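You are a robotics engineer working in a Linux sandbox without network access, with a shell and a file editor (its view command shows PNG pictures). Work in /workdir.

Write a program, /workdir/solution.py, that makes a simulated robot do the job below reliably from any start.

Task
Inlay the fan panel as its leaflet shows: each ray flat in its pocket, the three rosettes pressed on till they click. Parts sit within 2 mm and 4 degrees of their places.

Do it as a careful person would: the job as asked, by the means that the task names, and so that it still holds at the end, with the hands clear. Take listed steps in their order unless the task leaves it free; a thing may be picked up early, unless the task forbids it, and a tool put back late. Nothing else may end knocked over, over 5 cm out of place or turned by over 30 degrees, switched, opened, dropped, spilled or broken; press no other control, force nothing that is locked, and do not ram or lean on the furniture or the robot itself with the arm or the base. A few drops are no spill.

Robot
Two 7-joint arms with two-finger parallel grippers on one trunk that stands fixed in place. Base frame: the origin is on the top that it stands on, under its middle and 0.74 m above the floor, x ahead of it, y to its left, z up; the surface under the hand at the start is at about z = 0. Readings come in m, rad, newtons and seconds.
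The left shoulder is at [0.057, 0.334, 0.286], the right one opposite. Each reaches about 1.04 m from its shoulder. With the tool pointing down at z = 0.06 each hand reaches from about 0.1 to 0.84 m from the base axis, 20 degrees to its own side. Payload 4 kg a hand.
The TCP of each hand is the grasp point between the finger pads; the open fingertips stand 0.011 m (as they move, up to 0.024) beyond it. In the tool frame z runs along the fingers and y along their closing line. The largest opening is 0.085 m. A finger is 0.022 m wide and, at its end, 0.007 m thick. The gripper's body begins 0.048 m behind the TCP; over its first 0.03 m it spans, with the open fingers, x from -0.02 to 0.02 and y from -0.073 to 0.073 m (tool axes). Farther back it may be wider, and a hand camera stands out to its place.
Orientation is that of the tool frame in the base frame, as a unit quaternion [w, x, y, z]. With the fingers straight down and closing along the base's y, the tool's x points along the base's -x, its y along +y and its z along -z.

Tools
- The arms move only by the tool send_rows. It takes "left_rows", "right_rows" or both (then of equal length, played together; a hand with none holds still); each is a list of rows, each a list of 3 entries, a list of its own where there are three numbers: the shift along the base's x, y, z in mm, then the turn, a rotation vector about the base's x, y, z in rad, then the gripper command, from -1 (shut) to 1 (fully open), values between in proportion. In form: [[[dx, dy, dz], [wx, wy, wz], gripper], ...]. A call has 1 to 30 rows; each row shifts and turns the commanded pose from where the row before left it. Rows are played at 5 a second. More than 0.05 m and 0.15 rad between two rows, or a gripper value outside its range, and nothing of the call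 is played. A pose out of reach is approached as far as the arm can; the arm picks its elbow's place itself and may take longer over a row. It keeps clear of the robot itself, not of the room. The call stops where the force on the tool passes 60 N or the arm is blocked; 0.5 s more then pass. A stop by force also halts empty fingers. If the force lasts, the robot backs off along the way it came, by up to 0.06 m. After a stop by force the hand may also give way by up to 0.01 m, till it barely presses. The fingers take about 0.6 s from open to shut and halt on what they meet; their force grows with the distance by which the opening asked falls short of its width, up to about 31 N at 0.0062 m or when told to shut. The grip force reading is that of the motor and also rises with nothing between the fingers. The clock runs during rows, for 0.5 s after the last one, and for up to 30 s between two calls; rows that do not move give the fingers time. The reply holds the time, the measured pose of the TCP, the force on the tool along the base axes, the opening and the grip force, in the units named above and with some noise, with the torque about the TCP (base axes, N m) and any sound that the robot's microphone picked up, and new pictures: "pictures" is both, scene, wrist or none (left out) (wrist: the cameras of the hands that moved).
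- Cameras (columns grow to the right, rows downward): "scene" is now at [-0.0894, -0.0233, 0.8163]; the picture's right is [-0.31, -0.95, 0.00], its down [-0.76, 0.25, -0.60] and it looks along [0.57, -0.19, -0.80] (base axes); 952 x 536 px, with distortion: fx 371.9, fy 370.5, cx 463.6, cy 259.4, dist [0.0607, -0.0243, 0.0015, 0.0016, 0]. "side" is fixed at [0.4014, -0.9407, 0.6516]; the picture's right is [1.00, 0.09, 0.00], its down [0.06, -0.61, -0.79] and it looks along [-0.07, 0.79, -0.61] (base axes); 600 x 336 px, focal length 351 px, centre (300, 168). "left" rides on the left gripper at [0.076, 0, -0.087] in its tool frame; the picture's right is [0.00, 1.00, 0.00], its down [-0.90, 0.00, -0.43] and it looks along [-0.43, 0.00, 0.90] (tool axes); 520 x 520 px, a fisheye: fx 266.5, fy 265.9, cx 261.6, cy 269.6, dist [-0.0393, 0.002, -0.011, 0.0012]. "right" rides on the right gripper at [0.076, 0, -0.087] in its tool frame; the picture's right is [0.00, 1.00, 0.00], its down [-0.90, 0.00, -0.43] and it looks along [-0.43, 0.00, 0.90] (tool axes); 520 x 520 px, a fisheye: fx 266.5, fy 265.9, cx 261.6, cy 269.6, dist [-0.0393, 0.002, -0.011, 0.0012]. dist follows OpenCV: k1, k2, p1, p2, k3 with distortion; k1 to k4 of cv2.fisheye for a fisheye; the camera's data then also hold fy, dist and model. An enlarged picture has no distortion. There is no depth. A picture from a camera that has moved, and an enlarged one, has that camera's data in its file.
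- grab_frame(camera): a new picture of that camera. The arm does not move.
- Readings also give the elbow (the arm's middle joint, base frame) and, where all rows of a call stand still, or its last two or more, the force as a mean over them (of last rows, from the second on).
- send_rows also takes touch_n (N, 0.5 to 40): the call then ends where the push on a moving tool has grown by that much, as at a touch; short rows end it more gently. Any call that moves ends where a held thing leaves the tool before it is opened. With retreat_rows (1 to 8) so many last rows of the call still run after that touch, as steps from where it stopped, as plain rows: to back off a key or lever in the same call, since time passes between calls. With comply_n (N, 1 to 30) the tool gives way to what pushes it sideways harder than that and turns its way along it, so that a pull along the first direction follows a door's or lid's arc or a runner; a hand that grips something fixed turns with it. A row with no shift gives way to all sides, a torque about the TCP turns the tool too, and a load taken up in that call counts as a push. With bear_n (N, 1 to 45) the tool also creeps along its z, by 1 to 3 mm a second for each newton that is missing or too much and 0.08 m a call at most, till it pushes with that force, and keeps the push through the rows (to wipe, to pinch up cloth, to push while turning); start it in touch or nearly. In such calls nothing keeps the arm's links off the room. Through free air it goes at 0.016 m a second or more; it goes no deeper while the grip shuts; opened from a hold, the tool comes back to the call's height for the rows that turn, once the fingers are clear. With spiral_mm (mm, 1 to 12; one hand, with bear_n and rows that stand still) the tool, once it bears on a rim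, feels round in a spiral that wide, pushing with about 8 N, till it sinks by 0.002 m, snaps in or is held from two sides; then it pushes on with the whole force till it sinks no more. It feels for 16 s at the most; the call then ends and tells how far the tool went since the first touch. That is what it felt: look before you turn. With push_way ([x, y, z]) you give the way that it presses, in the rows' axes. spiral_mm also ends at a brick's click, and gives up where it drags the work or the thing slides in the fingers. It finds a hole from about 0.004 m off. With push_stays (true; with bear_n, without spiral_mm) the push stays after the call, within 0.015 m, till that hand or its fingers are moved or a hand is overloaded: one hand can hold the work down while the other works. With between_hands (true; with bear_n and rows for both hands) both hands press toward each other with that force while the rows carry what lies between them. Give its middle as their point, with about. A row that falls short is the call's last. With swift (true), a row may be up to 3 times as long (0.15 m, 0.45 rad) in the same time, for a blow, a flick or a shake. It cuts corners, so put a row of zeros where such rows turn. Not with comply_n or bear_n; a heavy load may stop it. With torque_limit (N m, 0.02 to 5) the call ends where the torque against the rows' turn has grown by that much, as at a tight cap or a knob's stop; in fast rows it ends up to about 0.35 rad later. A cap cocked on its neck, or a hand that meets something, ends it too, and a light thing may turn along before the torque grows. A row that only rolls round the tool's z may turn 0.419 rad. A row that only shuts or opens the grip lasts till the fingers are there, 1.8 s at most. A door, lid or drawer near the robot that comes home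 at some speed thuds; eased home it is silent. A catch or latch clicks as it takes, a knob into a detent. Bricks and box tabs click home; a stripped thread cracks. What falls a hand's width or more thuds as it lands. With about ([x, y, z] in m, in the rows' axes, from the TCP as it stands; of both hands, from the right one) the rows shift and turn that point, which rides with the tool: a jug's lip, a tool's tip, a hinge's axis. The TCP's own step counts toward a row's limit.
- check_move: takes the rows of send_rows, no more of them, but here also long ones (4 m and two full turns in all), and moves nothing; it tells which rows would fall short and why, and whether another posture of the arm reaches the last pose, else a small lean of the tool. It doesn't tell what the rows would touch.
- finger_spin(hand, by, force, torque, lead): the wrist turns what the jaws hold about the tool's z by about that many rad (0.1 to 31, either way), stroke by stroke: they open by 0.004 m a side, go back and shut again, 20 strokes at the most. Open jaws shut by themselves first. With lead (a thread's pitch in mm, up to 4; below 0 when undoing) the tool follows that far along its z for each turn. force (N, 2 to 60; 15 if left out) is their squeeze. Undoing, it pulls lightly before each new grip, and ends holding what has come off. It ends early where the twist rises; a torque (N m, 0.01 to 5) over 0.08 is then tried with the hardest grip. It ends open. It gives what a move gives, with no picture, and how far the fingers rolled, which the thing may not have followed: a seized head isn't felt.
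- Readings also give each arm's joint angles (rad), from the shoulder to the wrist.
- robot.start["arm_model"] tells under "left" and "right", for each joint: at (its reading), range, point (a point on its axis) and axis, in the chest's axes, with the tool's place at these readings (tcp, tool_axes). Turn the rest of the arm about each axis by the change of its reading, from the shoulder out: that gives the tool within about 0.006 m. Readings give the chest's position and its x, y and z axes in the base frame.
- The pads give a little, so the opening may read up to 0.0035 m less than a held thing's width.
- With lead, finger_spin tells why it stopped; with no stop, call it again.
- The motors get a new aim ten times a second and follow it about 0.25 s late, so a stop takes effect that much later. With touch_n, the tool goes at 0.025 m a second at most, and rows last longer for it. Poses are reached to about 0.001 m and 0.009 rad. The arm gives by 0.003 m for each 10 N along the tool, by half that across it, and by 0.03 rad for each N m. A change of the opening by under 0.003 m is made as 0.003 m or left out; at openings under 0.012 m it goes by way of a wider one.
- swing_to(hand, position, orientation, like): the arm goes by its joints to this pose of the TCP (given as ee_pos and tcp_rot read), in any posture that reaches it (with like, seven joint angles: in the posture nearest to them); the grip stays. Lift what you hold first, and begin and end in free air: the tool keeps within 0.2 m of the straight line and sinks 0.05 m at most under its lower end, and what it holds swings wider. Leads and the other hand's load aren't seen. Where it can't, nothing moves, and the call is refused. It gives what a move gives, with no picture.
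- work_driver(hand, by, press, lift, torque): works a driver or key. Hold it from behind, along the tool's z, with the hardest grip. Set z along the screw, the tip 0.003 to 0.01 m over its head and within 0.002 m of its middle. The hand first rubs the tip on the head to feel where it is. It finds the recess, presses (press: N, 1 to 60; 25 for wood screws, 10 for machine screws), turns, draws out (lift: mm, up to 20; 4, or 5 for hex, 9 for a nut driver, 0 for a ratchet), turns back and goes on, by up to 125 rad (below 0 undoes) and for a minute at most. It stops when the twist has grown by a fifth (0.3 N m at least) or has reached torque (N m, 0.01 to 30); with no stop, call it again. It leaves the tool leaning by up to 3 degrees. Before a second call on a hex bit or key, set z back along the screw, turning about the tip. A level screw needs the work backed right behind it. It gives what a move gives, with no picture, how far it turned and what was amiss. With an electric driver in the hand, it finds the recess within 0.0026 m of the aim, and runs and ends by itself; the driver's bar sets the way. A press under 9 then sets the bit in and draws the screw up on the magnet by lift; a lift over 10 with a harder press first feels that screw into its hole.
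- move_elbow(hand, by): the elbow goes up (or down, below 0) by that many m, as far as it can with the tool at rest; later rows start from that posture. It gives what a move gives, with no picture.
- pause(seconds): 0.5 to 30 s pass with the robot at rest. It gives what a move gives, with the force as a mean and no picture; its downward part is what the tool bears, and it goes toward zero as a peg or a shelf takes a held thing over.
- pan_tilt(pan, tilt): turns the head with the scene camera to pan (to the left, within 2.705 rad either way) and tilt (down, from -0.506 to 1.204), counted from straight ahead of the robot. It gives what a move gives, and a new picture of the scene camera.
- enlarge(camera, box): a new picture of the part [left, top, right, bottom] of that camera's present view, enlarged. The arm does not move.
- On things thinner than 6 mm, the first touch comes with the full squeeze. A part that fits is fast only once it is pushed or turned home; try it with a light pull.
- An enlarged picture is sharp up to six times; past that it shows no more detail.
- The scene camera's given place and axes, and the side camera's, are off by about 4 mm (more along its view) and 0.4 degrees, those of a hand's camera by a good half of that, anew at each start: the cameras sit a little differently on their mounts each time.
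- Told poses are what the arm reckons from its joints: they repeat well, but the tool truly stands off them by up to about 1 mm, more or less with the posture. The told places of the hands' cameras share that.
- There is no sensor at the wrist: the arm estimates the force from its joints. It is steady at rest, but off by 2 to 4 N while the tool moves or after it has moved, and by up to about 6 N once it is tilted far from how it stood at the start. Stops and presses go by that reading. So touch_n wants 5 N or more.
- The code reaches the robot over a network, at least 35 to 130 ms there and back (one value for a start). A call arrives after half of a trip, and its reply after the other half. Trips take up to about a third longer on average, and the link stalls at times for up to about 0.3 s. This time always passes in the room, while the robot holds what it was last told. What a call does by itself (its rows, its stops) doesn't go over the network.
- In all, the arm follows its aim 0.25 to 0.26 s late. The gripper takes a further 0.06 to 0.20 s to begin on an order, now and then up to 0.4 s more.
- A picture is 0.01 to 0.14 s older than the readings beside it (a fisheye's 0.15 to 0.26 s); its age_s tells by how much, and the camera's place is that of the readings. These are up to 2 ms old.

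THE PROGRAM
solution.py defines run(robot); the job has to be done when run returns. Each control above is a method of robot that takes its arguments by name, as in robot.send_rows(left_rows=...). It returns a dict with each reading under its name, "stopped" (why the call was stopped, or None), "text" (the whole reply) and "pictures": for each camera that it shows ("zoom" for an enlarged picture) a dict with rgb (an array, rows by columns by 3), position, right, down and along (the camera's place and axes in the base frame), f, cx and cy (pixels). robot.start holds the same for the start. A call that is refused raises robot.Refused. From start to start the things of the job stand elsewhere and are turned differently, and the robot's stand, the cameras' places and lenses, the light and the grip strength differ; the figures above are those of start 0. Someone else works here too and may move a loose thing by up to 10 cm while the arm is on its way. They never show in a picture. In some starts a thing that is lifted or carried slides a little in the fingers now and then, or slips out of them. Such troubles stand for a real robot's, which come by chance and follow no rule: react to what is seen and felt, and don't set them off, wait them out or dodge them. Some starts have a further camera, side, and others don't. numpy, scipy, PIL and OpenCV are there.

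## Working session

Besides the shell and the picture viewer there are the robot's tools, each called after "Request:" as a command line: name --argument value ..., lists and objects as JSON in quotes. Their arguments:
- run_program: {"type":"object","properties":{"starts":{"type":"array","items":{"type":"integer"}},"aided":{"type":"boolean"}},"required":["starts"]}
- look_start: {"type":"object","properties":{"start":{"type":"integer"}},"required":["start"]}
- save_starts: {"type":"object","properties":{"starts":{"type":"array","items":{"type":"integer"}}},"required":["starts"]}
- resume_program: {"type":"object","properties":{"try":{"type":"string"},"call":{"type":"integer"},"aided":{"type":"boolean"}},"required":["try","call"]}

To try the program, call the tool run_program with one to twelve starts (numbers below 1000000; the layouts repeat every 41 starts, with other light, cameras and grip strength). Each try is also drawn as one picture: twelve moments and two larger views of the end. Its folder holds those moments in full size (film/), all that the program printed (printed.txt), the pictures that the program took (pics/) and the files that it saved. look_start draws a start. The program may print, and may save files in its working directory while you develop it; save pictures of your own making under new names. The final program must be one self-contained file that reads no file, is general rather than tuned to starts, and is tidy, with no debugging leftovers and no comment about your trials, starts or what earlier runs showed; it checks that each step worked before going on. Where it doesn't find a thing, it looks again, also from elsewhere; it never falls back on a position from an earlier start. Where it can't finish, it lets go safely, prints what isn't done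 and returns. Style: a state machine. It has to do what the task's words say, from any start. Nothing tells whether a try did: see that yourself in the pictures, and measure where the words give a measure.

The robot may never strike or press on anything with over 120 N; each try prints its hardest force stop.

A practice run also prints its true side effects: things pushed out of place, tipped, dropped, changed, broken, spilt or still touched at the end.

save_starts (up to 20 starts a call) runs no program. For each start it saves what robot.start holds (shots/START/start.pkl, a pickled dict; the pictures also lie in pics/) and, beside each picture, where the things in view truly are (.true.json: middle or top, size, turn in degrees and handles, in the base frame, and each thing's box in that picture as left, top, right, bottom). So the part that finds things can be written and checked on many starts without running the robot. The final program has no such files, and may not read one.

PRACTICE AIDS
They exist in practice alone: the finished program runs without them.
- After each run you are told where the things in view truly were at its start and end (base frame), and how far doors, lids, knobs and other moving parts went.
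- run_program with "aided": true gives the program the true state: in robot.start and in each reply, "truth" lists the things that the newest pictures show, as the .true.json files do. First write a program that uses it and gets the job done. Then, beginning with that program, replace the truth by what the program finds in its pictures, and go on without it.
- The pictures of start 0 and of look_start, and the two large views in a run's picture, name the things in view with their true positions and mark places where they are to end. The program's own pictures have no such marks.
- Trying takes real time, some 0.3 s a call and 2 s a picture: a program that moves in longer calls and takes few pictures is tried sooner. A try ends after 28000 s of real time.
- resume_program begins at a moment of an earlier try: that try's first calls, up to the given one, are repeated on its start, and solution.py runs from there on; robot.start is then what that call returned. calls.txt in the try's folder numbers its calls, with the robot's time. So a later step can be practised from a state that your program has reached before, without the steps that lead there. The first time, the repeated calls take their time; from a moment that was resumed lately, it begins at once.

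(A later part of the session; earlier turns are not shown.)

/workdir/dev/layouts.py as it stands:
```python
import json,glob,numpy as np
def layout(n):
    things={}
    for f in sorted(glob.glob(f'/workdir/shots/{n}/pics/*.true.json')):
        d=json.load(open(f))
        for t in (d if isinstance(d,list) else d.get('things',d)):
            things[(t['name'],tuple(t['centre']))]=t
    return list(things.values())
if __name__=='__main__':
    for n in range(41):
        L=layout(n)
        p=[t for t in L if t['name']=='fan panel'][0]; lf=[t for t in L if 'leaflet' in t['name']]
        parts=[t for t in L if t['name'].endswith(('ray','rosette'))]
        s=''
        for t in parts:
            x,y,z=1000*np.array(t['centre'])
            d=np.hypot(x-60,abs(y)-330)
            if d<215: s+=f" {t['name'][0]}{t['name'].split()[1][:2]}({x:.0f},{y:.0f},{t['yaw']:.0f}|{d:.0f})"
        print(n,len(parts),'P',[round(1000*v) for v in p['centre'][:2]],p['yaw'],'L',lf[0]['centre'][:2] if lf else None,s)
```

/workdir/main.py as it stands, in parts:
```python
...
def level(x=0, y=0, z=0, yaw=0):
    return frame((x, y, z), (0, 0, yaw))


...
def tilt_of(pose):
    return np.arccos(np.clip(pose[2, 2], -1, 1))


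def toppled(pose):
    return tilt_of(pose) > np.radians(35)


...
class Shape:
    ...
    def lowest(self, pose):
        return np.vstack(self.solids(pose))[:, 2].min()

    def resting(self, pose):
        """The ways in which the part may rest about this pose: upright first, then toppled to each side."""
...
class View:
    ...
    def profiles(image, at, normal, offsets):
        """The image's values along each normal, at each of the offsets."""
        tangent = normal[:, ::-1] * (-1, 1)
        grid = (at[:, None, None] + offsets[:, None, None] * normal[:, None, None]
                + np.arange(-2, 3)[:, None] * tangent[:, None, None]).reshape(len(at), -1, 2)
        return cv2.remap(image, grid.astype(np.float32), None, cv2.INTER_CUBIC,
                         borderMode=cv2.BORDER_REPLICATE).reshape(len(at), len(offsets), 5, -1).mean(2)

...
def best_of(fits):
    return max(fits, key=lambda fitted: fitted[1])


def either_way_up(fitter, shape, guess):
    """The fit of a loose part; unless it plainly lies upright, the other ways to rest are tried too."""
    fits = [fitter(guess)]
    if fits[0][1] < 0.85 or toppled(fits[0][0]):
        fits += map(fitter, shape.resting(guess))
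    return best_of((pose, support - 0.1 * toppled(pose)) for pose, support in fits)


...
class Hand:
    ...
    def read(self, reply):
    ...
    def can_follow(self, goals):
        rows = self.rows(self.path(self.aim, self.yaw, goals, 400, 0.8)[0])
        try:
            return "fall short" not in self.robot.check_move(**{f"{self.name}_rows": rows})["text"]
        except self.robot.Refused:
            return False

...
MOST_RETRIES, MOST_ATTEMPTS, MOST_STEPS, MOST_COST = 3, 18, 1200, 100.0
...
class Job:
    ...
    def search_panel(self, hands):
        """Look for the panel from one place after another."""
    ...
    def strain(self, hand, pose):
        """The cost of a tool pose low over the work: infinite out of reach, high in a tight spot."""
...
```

```bash
cd /workdir && sed -n 950,1430p main.py
```

```text
        """The panel's pose as the hand sees it past these solids, or None if it has gone from its place."""
        view = hand.wide_view()
        view.hide(in_the_way)
        panel, support = fit_panel(view, level(*self.panel[:2, 3], 0, yaw_of(self.panel)), self.inlaid())
        return panel if support > 0.7 else None

    def search_panel(self, hands):
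        """Look for the panel from one place after another."""
        for hand in hands:
            spots = [None] + [(x, y * hand.side) for y in (50, 220) for x in (330, 450)]
            for spot in spots:
                if spot is not None:
                    self.make_way_for(hand)
                    self.travel(hand, self.look_pose(hand, *spot, SEARCH_Z, 0.4 * hand.side))
                panel = find_panel(hand.wide_view(), self.inlaid())
                if panel is not None:
                    self.panel = panel
                    return
        raise Stuck("the panel is not to be seen")

    def wanted(self):
        """The empty places of the leaflet's present step."""
        empty = [place for place in self.places if not place.filled]
        return [place for place in empty if place.step == min(other.step for other in empty)]

    def note_parts(self, hand):
        """Add what the hand's camera shows now to the loose parts."""
        kinds = {(place.shape, place.wood): None for place in self.places if not place.filled}
        for part in find_parts(hand.wide_view(), kinds, hand.oak, self.panel, self.inlaid()):
            middle = part.pose[:3, 3]
            if any(place.filled and place.shape is part.shape and place.miss(self.panel, part.pose)[0] < 15
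                   for place in self.places):
                continue
            same = [other for other in self.loose if norm(other.pose[:2, 3] - middle[:2]) < 22]
            if all(part.support > other.support for other in same):
                self.loose = [other for other in self.loose if other not in same] + [part]

    def strain(self, hand, pose):
        """The cost of a tool pose low over the work: infinite out of reach, high in a tight spot."""
        if not (hand.reaches(pose) and hand.reaches(raised(pose, HOVER))):
            return np.inf
        x, y, _ = put(pose, WRIST)
        crossing = np.clip(-hand.side * y / 100 - 1.5, 0, 1) * (7 + 0.25 * max(290 - x, 0))
        return (60 * max(hand.winding(pose)[1] - 2.5, 0) ** 2 + 1.5 * max(15 - clearance([pose], self.leaflet), 0)
                + crossing + 25 * sum(wrists_apart(pose, other) < 70 for other in hand.shunned))

    def plans(self, parts, places):
        """The ways to bring one of the parts to one of the places, the easiest first.

        A way also costs what it leaves for the other parts and places; a part on the panel goes first.
        """
        plans, least = [], np.full((len(parts), len(places)), 3 * MOST_COST)
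        for hand, (row, part) in product(self.hands, enumerate(parts)):
            for lean, grip in part.shape.grips():
                pick = part.pose @ grip
                cost = self.strain(hand, pick) + abs(lean) + 0.5 * max(-lean, 0)
                cost += 2 * (part.shape is RAY and grip[0, 0] > 0) + 0.3 * abs(hand.winding(pick)[0] - hand.yaw)
                for column, place in enumerate(places) if cost < MOST_COST else ():
                    for petal, home in enumerate(place.poses(self.panel)):
                        turn = abs(hand.winding(home @ grip)[0] - hand.winding(pick)[0])
                        total = cost + self.strain(hand, home @ grip) + turn
                        if total < MOST_COST:
                            plans.append(Plan(hand, part, place, grip, total, petal))
                            least[row, column] = min(least[row, column], total)
        for plan in plans:
            rest = np.delete(np.delete(least, parts.index(plan.part), 0), places.index(plan.place), 1)
            plan.cost = 1.05 * plan.cost + rest[linear_sum_assignment(rest)].sum()
        stray = [part for part in parts if outside(PANEL_OUTLINE, self.panel, part.pose[:3, 3]) < 15]
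        return sorted(plans, key=lambda plan: (plan.part not in stray, plan.cost))

    def turnovers(self, parts, place):
        """The ways to set one of the toppled parts upright where there is room for it, the easiest first."""
        plans = []
        for part in parts:
            others = [(PANEL_OUTLINE, self.panel)] + [(other.shape.outline, other.pose)
                                                      for other in self.loose if other is not part]
            spots = layers(*[(part.shape.outline * share, 0) for share in (0.3, 0.65, 1)])
            for bed in self.beds + [next(part.shape.resting(part.pose))]:
                room = min(outside(*other, spot) for other in others for spot in put(bed, spots))
                for hand, (lean, pick, rest) in product(self.hands, part.pinches(bed)):
                    cost = self.strain(hand, pick) + self.strain(hand, rest) + abs(lean) + 2 * np.clip(15 - room, 0, 25)
                    if cost < MOST_COST:
                        plans.append(Plan(hand, part, place, inv(part.pose) @ pick, cost, rest=rest))
        return sorted(plans, key=lambda plan: plan.cost)

    def next_plan(self, parts, places):
        """The plan to follow for these parts and places, or None."""
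        return self.first_workable(self.turnovers([part for part in parts if toppled(part.pose)], places[0])
                                   + self.plans([part for part in parts if not toppled(part.pose)], places))

    def stations(self, plan):
        """The poses from which to measure a part: over its grip, and first from beside it if it is a ray."""
        over = plan.pick @ level(z=-HOVER)
        beside = min((frame(sign * 55 * over[:3, 1] * (1, 1, 0) + (0, 0, 15)) @ over for sign in (1, -1)),
                     key=partial(self.strain, plan.hand))
        return [beside, over] if plan.part.shape is RAY and self.strain(plan.hand, beside) < MOST_COST else [over]

    def first_workable(self, plans):
        """The first plan whose whole way the arm can follow, or None."""
        refused = []
        for plan in plans:
            hand, (end, *after) = plan.hand, plan.ends(self.panel)
            if any(other is hand and min(wrists_apart(pose, plan.pick), wrists_apart(pose, end)) < 25
                   for other, pose in refused):
                continue
            self.make_way_for(hand)
            stations = self.stations(plan)
            fetch = self.way(hand, hand.pose, hand.yaw, stations[0], 105) + stations[1:] + [plan.pick]
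            yaw = hand.path(hand.pose, hand.yaw, fetch, 400, 0.8)[1]
            bring = self.way(hand, plan.pick, yaw, end, CARRY_Z + plan.grip[2, 3], self.load(plan))
            if hand.can_follow(fetch + bring + after):
                return plan
            refused.append((hand, end if hand.can_follow(fetch) else plan.pick))
            if len(refused) == 40:
                break
        return None

    @staticmethod
    def load(plan):
        """The held part's outline in the tool's frame."""
        return put(inv(plan.grip), layers((plan.part.shape.outline, 5)))

    def sight_held(self):
        """The pose of the part between the fingers, or None if it is not there."""
        plan = self.plan
        hand, shape = plan.hand, plan.part.shape
        if hand.opening < 8:
            return None
        view = hand.close_view(shape, plan.held, 7)
        pose, support = fit_part([view], shape, plan.held, HELD_RAY if shape is RAY else HELD)
        if shape is RAY and support < 0.8:
            slipped = fit_part([view], shape, plan.held, SLIPPED_RAY)
            if slipped[1] > support + 0.1:
                pose, support = slipped
        return pose if support > 0.55 else None

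    def measure_grip(self):
        """Note how the part sits in the fingers; tells whether it is still there."""
        pose = self.sight_held()
        if pose is not None:
            self.plan.grip = inv(pose) @ self.plan.hand.pose
        return pose is not None

    def count_attempt(self):
        self.plan.place.attempts += 1
        if self.plan.place.attempts > MOST_ATTEMPTS:
            raise Stuck(f"the {self.plan.place.name} won't go home")

    def reach_in(self):
        """Bring the open fingers to the grip; tells whether nothing was in their way."""
        hand, pick = self.plan.hand, self.plan.pick
        hand.move(pick @ level(z=-30), pick @ level(z=-15), step=15)
        return hand.feel(pick, 8, near=3)

    def release(self, height=HOVER):
        """Open the fingers just clear of the handle and rise."""
        hand = self.plan.hand
        hand.open_to(max(hand.opening, self.plan.part.shape.width) + 7)
        self.holding = False
        hand.move(raised(hand.pose, 16), raised(hand.pose, height), step=12)

    def set_down(self):
        """Put the held part back where it lay."""
        plan = self.plan
        hand = plan.hand
        hand.move(raised(hand.pose, 2 * CARRY_Z - plan.held[2, 3]), step=12)
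        self.travel(hand, raised(plan.pick, 2 * CARRY_Z - plan.part.pose[2, 3]), self.load(plan))
        hand.feel(raised(hand.pose, -max(plan.held[2, 3], 0)), 6)
        plan.part.pose = plan.held
        self.release()

    def look_over(self, hand, pose):
        hand.grip = 1.0
        self.travel(hand, self.look_pose(hand, *pose[:2, 3], yaw=hand.yaw))
        self.note_parts(hand)

    def let_go(self):
        if self.holding:
            self.set_down()
        for hand in self.hands:
            self.park(hand)

    # ---- states

    def find_panel(self):
        self.search_panel(self.hands)
        return self.calibrate_cameras

    def calibrate_cameras(self):
        """Each hand sights the panel from three sides, which tells how its camera sits on its mount."""
        for hand in self.hands:
            self.make_way_for(hand)
            for _ in range(3):
                x, y, _ = put(self.panel, PANEL_MIDDLE)
                views, sightings = [], []
                for aside, z, yaw in ((0, LOOK_Z, 0.4), (110, 170, 1.6), (0, LOOK_Z, 3.1)):
                    if not self.travel(hand, self.look_pose(hand, x, y + aside * hand.side, z, yaw * hand.side)):
                        self.park(hand)
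                        break
                    views.append(hand.wide_view())
                    panel, support = fit_panel(views[-1], self.panel, (), (20, 20, 8, 0.02, 0.02, 0.1), (8, 6, 4, 2, 2))
                    if support < 0.75:
                        self.search_panel([hand])
                        break
                    sightings.append((views[-1].told, views[-1].inverse @ panel))
                else:
                    error, panel, misfit = calibrate(sightings)
                    if misfit < 2.5:
                        break
            else:
                raise Stuck(f"the {hand.name} camera's views of the panel disagree")
            hand.camera_error, self.panel = error, panel
            border = put(panel, layers((inset(PANEL_OUTLINE[:61], 7)[2:-2], PANEL_TOP)))
            hand.oak = views[0].median(tones(views[0].rgb), border)
            if self.leaflet is None:
                self.leaflet = find_leaflet([hand.first_view] + views, hand.oak)
        return self.survey

    def survey(self):
        """Look over both sides of the panel, and over the panel itself if that is not enough."""
        self.searches += 1
        if self.searches > 4:
            raise Stuck(f"no part for the {self.wanted()[0].name} is in sight and in reach")
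        self.loose = []
        _, middle, _ = put(self.panel, PANEL_MIDDLE)
        for hand in sorted(self.hands, key=lambda hand: hand.parked):
            self.make_way_for(hand)
            hand.open_to(85)
            spots = [(300, 360), (460, 360)]
            if self.searches > 1:
                spots = [(330, 60), (470, 130), (480, 440), (300, 480), (250, 250)]
            for x, aside in spots:
                yaw = hand.side * (0.3 if self.searches < 3 else 1.2 * (self.searches - 2))
                self.travel(hand, self.look_pose(hand, x, middle + aside * hand.side, yaw=yaw))
                self.note_parts(hand)
        return self.choose

    def choose(self):
        """Pick the part, place, hand and grip for the next move of the leaflet's present step."""
        places = self.wanted()
        if not places:
            return None
        for hand in self.hands:
            if hand.twisted:
                self.park(hand)
        parts = [part for part in self.loose if (part.shape, part.wood) == (places[0].shape, places[0].wood)]
        self.plan = self.next_plan(parts, places)
        return self.survey if self.plan is None else self.approach

    def approach(self):
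        """Measure the part from close by, till hand and part agree."""
        self.count_attempt()
        for _ in range(3):
            plan = self.plan
            hand, part = plan.hand, plan.part
            hand.grip = (part.shape.width + 18) / 42.5 - 1
            views, pose = [], part.pose
            for station in self.stations(plan):
                if not self.travel(hand, station):
                    hand.shunned += [station, plan.pick]
                    self.park(hand)
                    return self.choose
                view = hand.close_view(part.shape, pose, 14)
                fitter = partial(fit_part, views + [view], part.shape, spread=LYING)
                found, support = either_way_up(fitter, part.shape, pose)
                if support > 0.55:
                    views, pose = views + [view], found
            if view not in views or wood_at(view, part.shape, pose, hand.oak) != part.wood:
                return self.look_around
            distance, angle = gap(part.pose, pose)
            part.pose = pose
            if distance < 12 and angle < 0.25 and hand.can_follow([plan.pick @ level(z=-30), plan.pick]):
                return self.turn_over if plan.rest is not None else self.tip if part.missed else self.grasp
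            self.plan = self.next_plan([part], [plan.place])
            if self.plan is None:
                self.loose.remove(part)
                return self.choose
        return self.choose

    def look_around(self):
        """The part is not where it was thought to be: look over that neighbourhood again."""
        part = self.plan.part
        self.loose = [other for other in self.loose if other is not part]
        self.look_over(self.plan.hand, part.pose)
        return self.choose

    def turn_over(self):
        """Pinch the toppled part by its raised rim, and lean it on its other rim to fall flat."""
        plan = self.plan
        hand = plan.hand
        hand.open_to(plan.part.shape.wall + 19)
        self.reach_in()
        hand.open_to(0)
        hand.move(raised(hand.pose, CARRY_Z), step=10)
        if hand.opening < 1.5:
            return self.look_around
        self.travel(hand, raised(plan.rest, CARRY_Z), self.load(plan))
        hand.move(raised(hand.pose, 20 - CARRY_Z), step=12)
        hand.feel(raised(hand.pose, -30), 6)
        plan.part.pose = plan.held
        hand.open_to(hand.opening + 8)
        hand.move(hand.pose @ level(z=-HOVER), step=6)
        return self.look_around

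    def tip(self):
        """Stroke down over the rim of a part that offered no handle: that tips it if it balances upside down."""
        hand, pick = self.plan.hand, self.plan.pick
        over = raised(pick @ level(y=self.plan.part.shape.half_width - 15), 8)
        hand.grip = -1.0
        hand.move(raised(over, 15), over, step=8)
        hand.move(raised(over @ level(y=26), -19), step=4, touch_n=10)
        hand.move(raised(hand.pose, HOVER), step=12)
        return self.look_around

    def grasp(self):
        plan = self.plan
        hand, part = plan.hand, plan.part
        if self.reach_in():
            hand.open_to(0)
            self.holding = True
            if abs(hand.opening - part.shape.width) < 4 and self.measure_grip():
                self.beds.append(next(part.shape.resting(part.pose)))
                return self.carry
        part.missed = True
        self.release()
        return self.approach

    def carry(self):
        """Bring the part over its place."""
        plan = self.plan
        hand, home = plan.hand, plan.home(self.panel)
        goal = raised(home, CARRY_Z - home[2, 3]) @ plan.grip
        arrived = self.travel(hand, goal, self.load(plan))
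        if not self.measure_grip():
            return self.lost
        return self.align if arrived else self.put_back

    def lost(self):
        """The part has left the fingers, or can't be made out in them."""
        if self.plan.hand.opening > 8:
            self.set_down()
        self.plan.part.pose = self.plan.held
        self.holding = False
        return self.look_around

    def align(self):
        """Measure the panel from over the place, bring the part just over it, and see that nothing shifted."""
        plan = self.plan
        hand, shape = plan.hand, plan.part.shape
        panel = self.sight_panel(hand, shape.solids(plan.held))
        if panel is None:
            return self.refind_panel
        self.panel = panel
        home = plan.home(panel)
        if shape.apart(plan.held, home) > 6:
            return self.retry
        goal = raised(home, shape.entry + 4)
        hand.move(raised(goal, 8) @ plan.grip, goal @ plan.grip, step=12)
        seen = self.sight_held()
        if seen is None:
            return self.retry
        panel = self.sight_panel(hand, shape.solids(plan.held))
        slipped = shape.apart(plan.held, seen) > 1.2 or gap(plan.held, seen)[1] > 0.06
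        if slipped or panel is None or shape.apart(plan.home(panel), home) > 4:
            return self.retry
        return self.lay_in if shape is RAY else self.press_on

    def refind_panel(self):
        hand = self.plan.hand
        hand.move(raised(hand.pose, 100))
        self.search_panel([hand])
        return self.carry

    def lower(self, force, slack):
        """Lower the held part to its home, feeling round if it lands on a rim; tells whether it went in."""
        plan = self.plan
        hand, goal = plan.hand, plan.home(self.panel) @ plan.grip
        hand.move(raised(goal, plan.part.shape.entry + 2), step=4)
        hand.move(raised(goal, -0.5), step=3, touch_n=force)
        for options in ({}, {"spiral_mm": 3}):
            if hand.pose[2, 3] - goal[2, 3] > slack:
                hand.bear(force, **options)
        hand.ease()
        return hand.pose[2, 3] - goal[2, 3] < slack

    def lay_in(self):
        """Lower the ray onto the floor of its pocket."""
        if not self.lower(10, 3.5):
            return self.retry
        self.release(24)
        return self.press_flat

    def press_flat(self):
        """Press on the ray's ridge with the shut fingers; its height tells whether the ray lies flat."""
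        plan = self.plan
        hand, touch = plan.hand, plan.touch(self.panel)
        plan.part.pose = plan.home(self.panel)
        hand.grip = -1.0
        hand.move(raised(touch, 12))
        hand.feel(raised(touch, -5), 6, near=6.7)
        plan.place.filled = abs(hand.pose[2, 3] - touch[2, 3]) < 1.7
        hand.move(raised(touch, 30))
        return self.tick_off

    def press_on(self):
        """Set the rosette on its peg and press till it clicks."""
        hand = self.plan.hand
        hand.clicked = False
        if not self.lower(10, 5):
            return self.retry
        for force in (14, 18, 22, 26, 30, 36, 44):
            if not hand.clicked:
                hand.bear(force)
        hand.ease()
        if not hand.clicked:
            return self.retry
        self.release()
        return self.check

    def retry(self):
        """Rise and come to the place anew, unless this grip has had its tries."""
        self.count_attempt()
        plan = self.plan
        plan.retries += 1
        plan.hand.move(raised(plan.hand.pose, max(CARRY_Z - plan.held[2, 3], 0)), step=10)
        return self.carry if plan.retries <= MOST_RETRIES else self.put_back

    def put_back(self):
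        """Put the part back, to be taken anew, and look for anything that lies in its way."""
        plan = self.plan
        home = plan.home(self.panel)
        plan.hand.shunned.append(home @ plan.grip)
        self.set_down()
        self.look_over(plan.hand, home)
        return self.choose

    def check(self):
        """See whether the rosette that was let go sits true on its peg."""
        plan = self.plan
        hand, part, place = plan.hand, plan.part, plan.place
        place.filled, part.pose = True, plan.home(self.panel)
        panel = self.sight_panel(hand, part.shape.solids(part.pose))
        pose, support = fit_part([hand.close_view(part.shape, part.pose, 8)], part.shape, part.pose, HELD)
        if panel is not None and support > 0.55:
            self.panel, part.pose = panel, pose
            if abs(yaw_of(inv(plan.home(panel)) @ pose)) > np.radians(1.5) and place.attempts < MOST_ATTEMPTS:
                return self.true_up
        return self.tick_off

    def true_up(self):
        """Take the rosette by its boss again and turn it on its peg; it lags, so look and turn on."""
        plan = self.plan
        hand, home = plan.hand, plan.home(self.panel)
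        plan.place.attempts += 3
        turned = home @ level(yaw=yaw_of(inv(home) @ plan.part.pose)) @ plan.grip
        hand.move(raised(turned, 16), turned, step=8)
        hand.open_to(0)
        for _ in range(6):
            pose = self.sight_held()
            if pose is None or abs(yaw_of(inv(pose) @ home)) < np.radians(0.7):
                break
            peg = level(*pose[:3, 3])
            hand.move(peg @ level(yaw=yaw_of(inv(pose) @ home)) @ inv(peg) @ hand.aim)
            plan.grip = inv(home) @ hand.pose
        self.release()
        return self.check

    def tick_off(self):
        if self.plan.place.filled:
            self.loose.remove(self.plan.part)
            self.searches = 0
            for hand in self.hands:
                hand.shunned = []
        return self.choose


def run(robot):
    Job(robot).run()
```

```bash
cd /workdir && cp main.py dev/main_v6.py && cat dev/t_var.py && cat dev/x2.py | head -60 && cat dev/wrap.py && cat dev/lg.py && ls dev
```

```text
import sys; sys.path.insert(0,'/workdir')
import pickle, numpy as np, cv2, time
cv2.setNumThreads(1)
var=sys.argv[1]; src=open('main.py').read()
A='''        within = self.profiles(self.hues, at, normal, offsets - 2.5)
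        foreign = np.nan_to_num(norm(within - samples["hue"][:, None], axis=2) / 0.1) ** 4
'''
assert A in src
D=lambda line:f'norm(self.profiles(self.hues, {line}, normal, offsets - 2.5) - samples["hue"][:, None], axis=2)'
B={'none':'0','now':D('at'),'top':D('wall_top'),'min':f'np.minimum({D("at")},{D("wall_top")})','nowall':D('at')+'*(norm(wall_top-at,axis=1,keepdims=True)<3)',
   'nowall2':D('at')+'*(((at-wall_top)*normal).sum(1,keepdims=True)<2)'}[var]
exec(src.replace(A,f'        foreign = np.nan_to_num({B} / {sys.argv[2]}) ** 4\n'))
def mkview(e):
    v=View.__new__(View); v.lens=dict(e['lens']); v.rgb=cv2.imdecode(e['png'],1); v.lens['rgb']=v.rgb
    v.clear=cv2.imdecode(e['clear'],0); v.pose=e['cam']; v.inverse=inv(v.pose); v.told=camera_pose(v.lens)
    v.colours=cv2.GaussianBlur(v.rgb.astype(np.float32) @ OPPONENT.T, (0, 0), 0.8)
    v.hues = cv2.GaussianBlur(np.ascontiguousarray(tones(v.rgb)[..., 1:]), (0, 0), 1.1)
    return v
SH={s.name:s for s in (RAY,LARGE,SMALL)}
def held(view,shape,g,state):
    pose, support = fit_part([view], shape, g, LYING if state=='approach' else HELD_RAY if shape is RAY else HELD)
    if shape is RAY and support < 0.8:
        slipped = fit_part([view], shape, g, SLIPPED_RAY)
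        if slipped[1] > support + 0.1: pose, support = slipped
    return pose,support
S=pickle.load(open('tmp/heldsub.pkl','rb')); R=[]; t0=time.time()
for e in S:
    p,s=held(mkview(e),SH[e['kind']],e['guess'],e['state']); d=e['true']-put(p,(0,0,11.5))
    R.append([norm(d[:2]),abs(d[2]),abs(np.degrees(tilt_of(p))-e['tilt']),s])
R=np.array(R); pickle.dump(R,open(f'tmp/var_{"_".join(sys.argv[1:])}.pkl','wb'))
lim=np.where(['start20' in e['run'] for e in S],5,3); bad=(R[:,0]>lim)|(R[:,1]>3)|(R[:,2]>4)|(R[:,3]<0.55)
W=np.array([e['wood'] for e in S])
print(sys.argv[1:],*[f'{w}: {bad[W==w].sum()}/{(W==w).sum()} sup {R[W==w,3].mean():.3f};' for w in sorted(set(W))],'t %.0f'%(time.time()-t0))
import pickle,sys,numpy as np
S=pickle.load(open('tmp/heldsub.pkl','rb')); Rs=[pickle.load(open(f'tmp/var_{a}.pkl','rb')) for a in sys.argv[1:]]
for i,e in enumerate(S):
    r=Rs[-1][i]; lim=5 if 'start20' in e['run'] else 3
    if r[0]>lim or r[1]>3 or r[2]>4 or r[3]<0.55: print(i,e['run'],e['n'],e['state'],e['wood'][:8],'tilt',e['tilt'],*[' | %.1f %.1f %.1f %.2f'%tuple(R[i]) for R in Rs])


# ---- development only
import pickle as _pk, time as _tm, traceback as _tb
_LOG=[]; _STATE=['']
import builtins as _b
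def print(*a,**k):
    with open('dev.txt','a') as f: _b.print(*a,file=f)
    if str(a[0]).startswith(('Stopping','Not done','The ','Traceback')): _b.print(*a)
def _draw(view,edges,pose,label):
    im=view.rgb.copy(); im[view.clear==0]=(im[view.clear==0]*0.8).astype(np.uint8)+np.array([0,0,40],np.uint8)
    if pose is not None:
        s=edges(view,pose); at=view.pixels(put(pose,s['point'] if s.dtype.names else s)); ok=view.pick(view.clear,at)>0
        for u,v in at[ok]: cv2.circle(im,(int(u*8),int(v*8)),6,(0,255,0),-1,cv2.LINE_AA,3)
    cv2.putText(im,label,(5,20),0,0.6,(255,255,0),2)
    return im
def _note(kind,view,edges,guess,pose,support):
    n=len(_LOG); cv2.imwrite(f'fit_{n:03d}_{_STATE[0]}.jpg',_draw(view,edges,pose,f'{n} {_STATE[0]} {kind} {support:.2f}')[...,::-1],[1,88])
    lens={k:v for k,v in view.lens.items() if k!='rgb'}
    _LOG.append(dict(kind=kind,state=_STATE[0],png=cv2.imencode('.png',view.rgb)[1],clear=cv2.imencode('.png',view.clear)[1],lens=lens,cam=view.pose,guess=guess,pose=pose,support=support,hand=view._hand))
    return n
_vi=View.__init__
def _vinit(s,picture,hand):
    _vi(s,picture,hand); s._hand=dict(name=hand.name,pose=hand.pose.copy(),opening=hand.opening,error=hand.camera_error,oak=hand.oak,truth=hand.reply.get('truth'))
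View.__init__=_vinit
def _six(p): return np.r_[p[:3,3],np.degrees(turn_of(p))].round(1).tolist()
_fp=fit_part
def fit_part(views,shape,guess,spread):
    pose,sup=_fp(views,shape,guess,spread); view=views[-1]
    tr=[t for t in view._hand['truth'] or [] if shape.name in t['name'] and norm(1000*np.array(t['centre'])-put(pose,(0,0,11.5)))<15]
    if tr: print('        truth-est',(1000*np.array(tr[0]['centre'])-put(pose,(0,0,11.5))).round(1),'yaw',tr[0]['yaw'],'tilt',tr[0]['tilt'])
    n=_note(shape.name,view,shape.edges,guess,pose,sup)
    print(f'    #{n} {shape.name} sup {sup:.2f} moved',_six(inv(guess)@pose),'at',pose[:3,3].round(1),'yaw %.1f tilt %.1f'%(np.degrees(yaw_of(pose)),np.degrees(tilt_of(pose))),'w %.1f'%view._hand['opening'])
    return pose,sup
_fl=fit_panel
_quiet=[False]
def fit_panel(view,guess,inlaid=(),*a,**k):
    pose,sup=_fl(view,guess,inlaid,*a,**k)
    if _quiet[0]: return pose,sup
    n=_note('panel',view,partial(panel_edges,inlaid=inlaid),guess,pose,sup); _LOG[-1]['inlaid']=[p.name for p in inlaid]
    print(f'    #{n} panel sup {sup:.2f}',_six(pose))
    return pose,sup
_fnd=find_panel
def find_panel(view,inlaid):
    _quiet[0]=True; pose=_fnd(view,inlaid); _quiet[0]=False
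    n=_note('findpanel',view,partial(panel_edges,inlaid=inlaid),None,pose,0); print(f'    #{n} find panel',None if pose is None else _six(pose))
    return pose
_mv=Hand.move
def _move(s,*goals,**k):
    ok=_mv(s,*goals,**k)
    if not ok or _STATE[0] in('lay_in','press_on','press_flat'): print('      move',ok,(s.pose-goals[-1])[:3,3].round(1),np.degrees(turn_of(s.pose@inv(goals[-1]))).round(1), '' if ok else ('to',goals[-1][:3,3].round(),s.reply[s.name+'_joint angles']))
    return ok
Hand.move=_move
_fps=find_parts
def find_parts(view,kinds,oak,*a):
    parts=_fps(view,kinds,oak,*a)
    n=_note('wide',view,lambda v,p:np.vstack([np.zeros((1,3))]+[put(q.pose,q.shape.edges(v,q.pose)['point']) for q in parts]),None,np.eye(4),0)
    print(f'    #{n} parts',[(q.wood[0]+q.shape.name[0],*q.pose[:2,3].round().astype(int).tolist(),round(float(q.support),2)) for q in parts])
    return parts
_wa=wood_at
def wood_at(view,shape,pose,oak):
    w=_wa(view,shape,pose,oak)
    if view.lens.get('model')!='fisheye':
        spots=np.vstack([layers((shape.outline*share,10)) for share in (0.2,0.35,0.5,0.65,0.8)]); px=view.pixels(put(pose,spots))
        c,r=np.rint(px[view.pick(view.clear,px)>0]).astype(int).T
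        if len(c): print('      tone',w,(tones(np.median(view.rgb[r,c],0))-oak).round(2))
    return w
_cal=calibrate
def calibrate(s):
    e,p,m=_cal(s); print('    calib',np.r_[e[:3,3],np.degrees(turn_of(e))].round(2),_six(p),round(m,2)); return e,p,m
_send=Hand.send
def _snd(s,rows,**k):
    ok=_send(s,rows,**k); r=s.reply
    if not ok or k or r.get('heard') or 'out of reach' in r['text']: print('    send',s.name[0],k,'->',r['stopped'] and r['stopped'][:110],s.pose[:3,3].round(1),'F',np.round(r[s.name+'_wrist_force'],1),{a:b for a,b in r.items() if 'sound' in a or 'heard' in a})
    if 'out of reach' in r['text'] or 'spiral_mm' in k: print('     ',[x for x in r['text'].split(chr(10)) if not x.startswith(('left_','right_','chest','head','t:','truth'))])
    return ok
Hand.send=_snd
def _wrap(name):
    f=getattr(Job,name)
    def g(s,*a,**k):
        _STATE[0]=name; p=s.plan
        if _CALLS[0] not in _SNAP:
            buf=_io.BytesIO(); _P(buf).dump({k:v for k,v in s.__dict__.items() if not callable(v)}); _SNAP[_CALLS[0]]=(name,buf.getvalue())
        print(f'[{max(h.reply["t"] for h in s.hands):.0f} c{_CALLS[0]}] {name}',(f'{p.hand.name} {p.place.name} cost {p.cost:.0f} from {p.part.pose[:3,3].round()} lean {np.degrees(norm(Hand.split(p.pick)[0])):.0f}' if name=='approach' else f'leaflet {s.leaflet}' if name=='survey' else ''),flush=True)
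        return f(s,*a,**k)
    g.__name__=name; setattr(Job,name,g)
import inspect as _in
_src=None
for _n in list(Job.__dict__)[list(Job.__dict__).index('find_panel'):]:
    if callable(Job.__dict__[_n]) and not _n.startswith('_') and _n!='lower': _wrap(_n)
import io as _io
_CALLS=[0]; _SNAP={}; _RESUME=None; _probe=None
class _Counted:
    def __init__(s,robot): s._r=robot; s.start=robot.start; s.Refused=robot.Refused
    def __getattr__(s,name):
        f=getattr(s._r,name)
        def g(**k):
            r=f(**k); _CALLS[0]+=1; return r
        return g
class _P(_pk.Pickler):
    def persistent_id(s,o):
        if isinstance(o,Shape): return ('shape',o.name)
        if isinstance(o,View): return ('view',0)
        if isinstance(o,_Counted): return ('robot',0)
        if isinstance(o,type) and o in (Hand,Part,Place,Plan): return ('class',o.__name__)
        if isinstance(o,np.ndarray) and o.ndim==3: return ('img',o.shape)
class _U(_pk.Unpickler):
    def persistent_load(s,p):
        return {'shape':lambda n:{x.name:x for x in (RAY,LARGE,SMALL)}[n],'robot':lambda n:s.robot,'view':lambda n:None,'class':lambda n:globals()[n],'img':lambda n:np.zeros(n,np.uint8)}[p[0]](p[1])
def run(robot):
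    robot=_Counted(robot)
    try:
        if _RESUME:
            name,data=_pk.load(open(f'/workdir/runs/{_RESUME[0]}/snaps.pkl','rb'))[_RESUME[1]]; _CALLS[0]=_RESUME[1]
            u=_U(_io.BytesIO(data)); u.robot=robot; job=Job.__new__(Job); job.__dict__.update(u.load()); job.robot=robot; job.find_panel=getattr(job,name)
        else: job=Job(robot)
        if _probe: _probe(job)
        else: job.run()
        print('PANEL',_six(job.panel))
    except Exception: print(_tb.format_exc())
    finally: _pk.dump(_LOG,open('log.pkl','wb')); _pk.dump(_SNAP,open('snaps.pkl','wb'))
import sys,glob; sys.path.insert(0,'/workdir')
from tools import *
from main import *
import main as M
def log(n): return pickle.load(open(glob.glob(f'runs/{n:03d}_*')[0]+'/log.pkl','rb'))
def mkview(e):
    v=View.__new__(View); v.lens=dict(e['lens']); v.rgb=cv2.imdecode(e['png'],1); v.lens['rgb']=v.rgb
    v.clear=cv2.imdecode(e['clear'],0); v.pose=e['cam']; v.inverse=inv(v.pose); v.told=camera_pose(v.lens)
    v.colours=cv2.GaussianBlur(v.rgb.astype(np.float32) @ OPPONENT.T, (0, 0), 0.8)
    v.hues = cv2.GaussianBlur(np.ascontiguousarray(tones(v.rgb)[..., 1:]), (0, 0), 1.1)
    return v
def six(p): return np.r_[p[:3,3],np.degrees(turn_of(p))].round(1).tolist()
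def draw(view,edges,pose,s=1):
    im=cv2.resize(view.rgb,None,fx=s,fy=s,interpolation=cv2.INTER_CUBIC)
    S=edges(view,pose); at=view.pixels(put(pose,S['point'])); ok=view.pick(view.clear,at)>0
    for (u,v),w in zip(((at+.5)*s-.5)[ok],S['weight'][ok]): cv2.circle(im,(int(u*8),int(v*8)),7,(0,255,0) if w>.5 else (0,160,255),-1,cv2.LINE_AA,3)
    return im
SH={s.name:s for s in (RAY,LARGE,SMALL)}
def lg(p): return pickle.load(open('runs/'+p+'/log.pkl','rb'))
anom.py
anom2.py
col.py
d.sh
e.sh
e1.py
e2.py
e3.py
geo.py
gpanel.py
gray.py
gros.py
layouts.py
lg.py
lib0.py
main_v1.py
main_v2.py
main_v3.py
main_v4.py
main_v5.py
main_v6.py
mkplan.py
mkset.py
p1.py
p_drop.py
p_one.py
p_rim.py
p_ros.py
p_turn.py
p_watch.py
show.py
sum.py
t_cal.py
t_col.py
t_fit.py
t_flip.py
t_held.py
t_leaf.py
t_leaf2.py
t_mask.py
t_near.py
t_plan.py
t_ros.py
t_seat.py
t_start.py
t_var.py
t_wide.py
t_z.py
wrap.py
x.py
x2.py
x3.py
```

```bash
cd /workdir && python3 - <<'EOF'
s=open('main.py').read()
def rep(a,b):
    global s
    assert s.count(a)==1,(s.count(a),a)
    s=s.replace(a,b)
rep('''        within = self.profiles(self.hues, at, normal, offsets - 2.5)
        foreign = np.nan_to_num(norm(within - samples["hue"][:, None], axis=2) / 0.1) ** 4
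''','''        within = self.profiles(self.hues, at, normal, offsets - 2.5)
        no_wall = ((at - wall_top) * normal).sum(1, keepdims=True) < 2
        foreign = np.nan_to_num(norm(within - samples["hue"][:, None], axis=2) * no_wall / 0.1) ** 4
''')
rep('''    """The fit of a loose part; unless it plainly lies upright, the other ways to rest are tried too."""
    fits = [fitter(guess)]
    if fits[0][1] < 0.85 or toppled(fits[0][0]):
        fits += map(fitter, shape.resting(guess))
    return best_of((pose, support - 0.1 * toppled(pose)) for pose, support in fits)
''','''    """The fit of a loose part; unless it plainly lies level, the ways to rest are tried, and a tilt has to pay."""
    def merit(pose, support):
        possible = tilt_of(pose) < np.radians(160) and shape.lowest(pose) > (-5 if toppled(pose) else -np.inf)
        return pose, possible * (support - np.clip(0.6 * tilt_of(pose) - 0.02, 0, 0.1))

    first, support = fitter(guess)
    starts = list(shape.resting(guess))
    if support >= 0.85 and not toppled(first):
        starts = starts[:1] if tilt_of(first) > 0.05 else []
    return best_of([merit(first, support)] + [merit(*fitter(start)) for start in starts])
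''')
rep('''        self.search_panel([hand])
        return self.carry
''','''        self.search_panel([hand])
        return self.retry
''')
rep('''            if distance < 12 and angle < 0.25 and hand.can_follow([plan.pick @ level(z=-30), plan.pick]):
''','''            if (distance < 12 and angle < 0.25 and self.strain(hand, plan.pick) < MOST_COST
                    and hand.can_follow([plan.pick @ level(z=-30), plan.pick])):
''')
open('main.py','w').write(s)
EOF
cat dev/t_plan.py | head -60; cat dev/mkplan.py; grep -n "approach" runs/024_start4/dev.txt | head -3; grep -n -B3 -A3 "#12 " runs/039_start10/dev.txt
```

```text
import sys; sys.path.insert(0,'/workdir'); sys.path.insert(0,'/workdir/dev')
import pickle, time, numpy as np
from layouts import layout
from main import *
def world(n):
    L=layout(n)
    p=[t for t in L if t['name']=='fan panel'][0]; lf=[t for t in L if 'leaflet' in t['name']]
    panel=level(*(1000*np.array(p['centre'][:2])),0,np.radians(p['yaw']))@level(0,-61,0)
    leaf=np.r_[1000*np.array(lf[0]['centre'][:2])-(97,0),0] if lf else np.array([523,0,0.])
    parts=[]
    for t in L:
        nm=t['name']
        if nm.endswith(('ray','rosette')):
            sh=RAY if nm.endswith('ray') else LARGE if nm.startswith('large') else SMALL
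            wood=nm.split()[0] if sh is RAY else 'cherry' if sh is LARGE else 'walnut'
            parts.append((sh.name,wood,1000*t['centre'][0],1000*t['centre'][1],1000*t['centre'][2]-11.5,np.radians(t['yaw'])))
    return panel,leaf,parts
if __name__=='__main__':
    class R:
        start=pickle.load(open('/workdir/shots/0/start.pkl','rb'))
    rng=np.random.default_rng(0); shake=float(sys.argv[1]) if len(sys.argv)>1 else 0
    SH={s.name:s for s in (RAY,LARGE,SMALL)}
    for n in range(41):
        job=Job(R); job.panel,job.leaflet,parts=world(n); t0=time.time()
        job.loose=[]
        for s,w,x,y,z,a in parts:
            for _ in range(100):
                r,b=shake*np.sqrt(rng.random()),rng.random()*7; X,Y=x+r*np.cos(b),y+r*np.sin(b)
                if np.hypot(X-60,abs(Y)-330)>120: break
            job.loose.append(Part(SH[s],w,level(X,Y,z,a+(shake>0)*rng.uniform(-.7,.7))))
        out=[]
        while job.wanted() if any(not p.filled for p in job.places) else False:
            places=job.wanted(); ps=[p for p in job.loose if (p.shape,p.wood)==(places[0].shape,places[0].wood)]
            pl=job.plans(ps,places)
            if not pl:
                out.append(f'NONE{[(p.shape.name,p.pose[:2,3].round().tolist(),round(np.degrees(yaw_of(p.pose)))) for p in ps]}'); 
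                for p in places: p.filled=True
                continue
            p=pl[0]; p.place.filled=True; job.loose.remove(p.part)
            own=job.plans([p.part],[p.place])[0].cost/1.05
            out.append(f"{p.hand.name[0]}{np.degrees(norm(Hand.split(p.pick)[0])):.0f}"+(f"({own:.0f})" if own>30 else ''))
        print(n,' '.join(out),f'{time.time()-t0:.0f}s',flush=True)
import sys; sys.path.insert(0,'/workdir/dev')
from t_plan import *
shake=float(sys.argv[1]); rng=np.random.default_rng(int(sys.argv[2])); W=[]
for n in range(41):
    panel,leaf,parts=world(n); ps=[]
    for s,w,x,y,z,a in parts:
        for _ in range(100):
            r,b=shake*np.sqrt(rng.random()),rng.random()*7; X,Y=x+r*np.cos(b),y+r*np.sin(b)
            if np.hypot(X-60,abs(Y)-330)>120 and (X<leaf[0]-40 or abs(Y-leaf[1])>250 or shake==0): break
        ps.append((s,w,round(X),round(Y),round(z),round(float(a+(shake>0)*rng.uniform(-.7,.7)),2)))
    W.append(([round(float(v),3) for v in (*panel[:2,3],yaw_of(panel))],[float(v) for v in leaf],[tuple(float(v) if not isinstance(v,str) else v for v in p) for p in ps]))
open('/workdir/solution.py','w').write(open('/workdir/main.py').read()+f'\nW={W!r}\n'+'''
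def run(robot):
    job=Job(robot); SH={s.name:s for s in (RAY,LARGE,SMALL)}
    for h in job.hands: job.park(h)
    cnt=[0]; cf=Hand.can_follow
    def can(s,g): cnt[0]+=1; return cf(s,g)
    Hand.can_follow=can
    f=open('plan.txt','w')
    for n,(p,leaf,parts) in enumerate(W):
        job.places=leaflet_places(); job.panel=level(p[0],p[1],0,p[2]); job.leaflet=np.array(leaf)
        job.loose=[Part(SH[s],w,level(x,y,z,a)) for s,w,x,y,z,a in parts]; out=[]
        while any(not p.filled for p in job.places):
            places=job.wanted(); ps=[p for p in job.loose if (p.shape,p.wood)==(places[0].shape,places[0].wood)]
            cnt[0]=0; p=job.first_workable(job.plans(ps,places))
            if p is None:
                out.append(f'NONE[{cnt[0]}]{[(p.shape.name,p.pose[:2,3].round().tolist(),round(np.degrees(yaw_of(p.pose)))) for p in ps]}{[p.name for p in places]}')
                for p in places: p.filled=True
                continue
            p.place.filled=True; job.loose.remove(p.part)
            own=job.plans([p.part],[p.place])[0].cost/1.05; lean=np.degrees(norm(Hand.split(p.pick)[0]))
            if lean>21 or cnt[0]>1 or own>30: out.append(f"{p.hand.name[0]}{lean:.0f}{p.part.pose[:2,3].round().astype(int).tolist()}"+(f"({own:.0f})" if own>30 else '')+(f"[{cnt[0]}]" if cnt[0]>1 else ''))
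        print(n,' '.join(out),file=f,flush=True)
''')
18:[55] approach left walnut ray in pocket 1 cost 16 from [425. 340.   9.] lean 0
49:[81] approach left walnut ray in pocket 9 cost 13 from [ 334. -232.    8.] lean 1
80:[109] approach right walnut ray in pocket 5 cost 9 from [306. 341.   8.] lean 2
19-        truth-est [ 0.4 -2.2  4.2] yaw 114.0 tilt 0
20-    #11 ray sup 0.88 moved [4.0, -2.6, -2.9, 0.4, -1.1, 0.5] at [498.4 311.3   5.3] yaw 114.3 tilt 1.0 w 38.4
21-        truth-est [ 0.5 -0.6  1.2] yaw 114.0 tilt 0
22:    #12 ray sup 0.91 moved [-1.3, 1.7, 3.1, 4.3, -0.3, -0.1] at [497.5 309.3   8.3] yaw 114.2 tilt 5.1 w 38.4
23-      tone walnut [-0.61  0.03 -0.24]
24-[74 c37] grasp 
25-    send l {'touch_n': 8} -> None [493.1 326.4  45. ] F [-0.4  0.6 -1.7] {}
```

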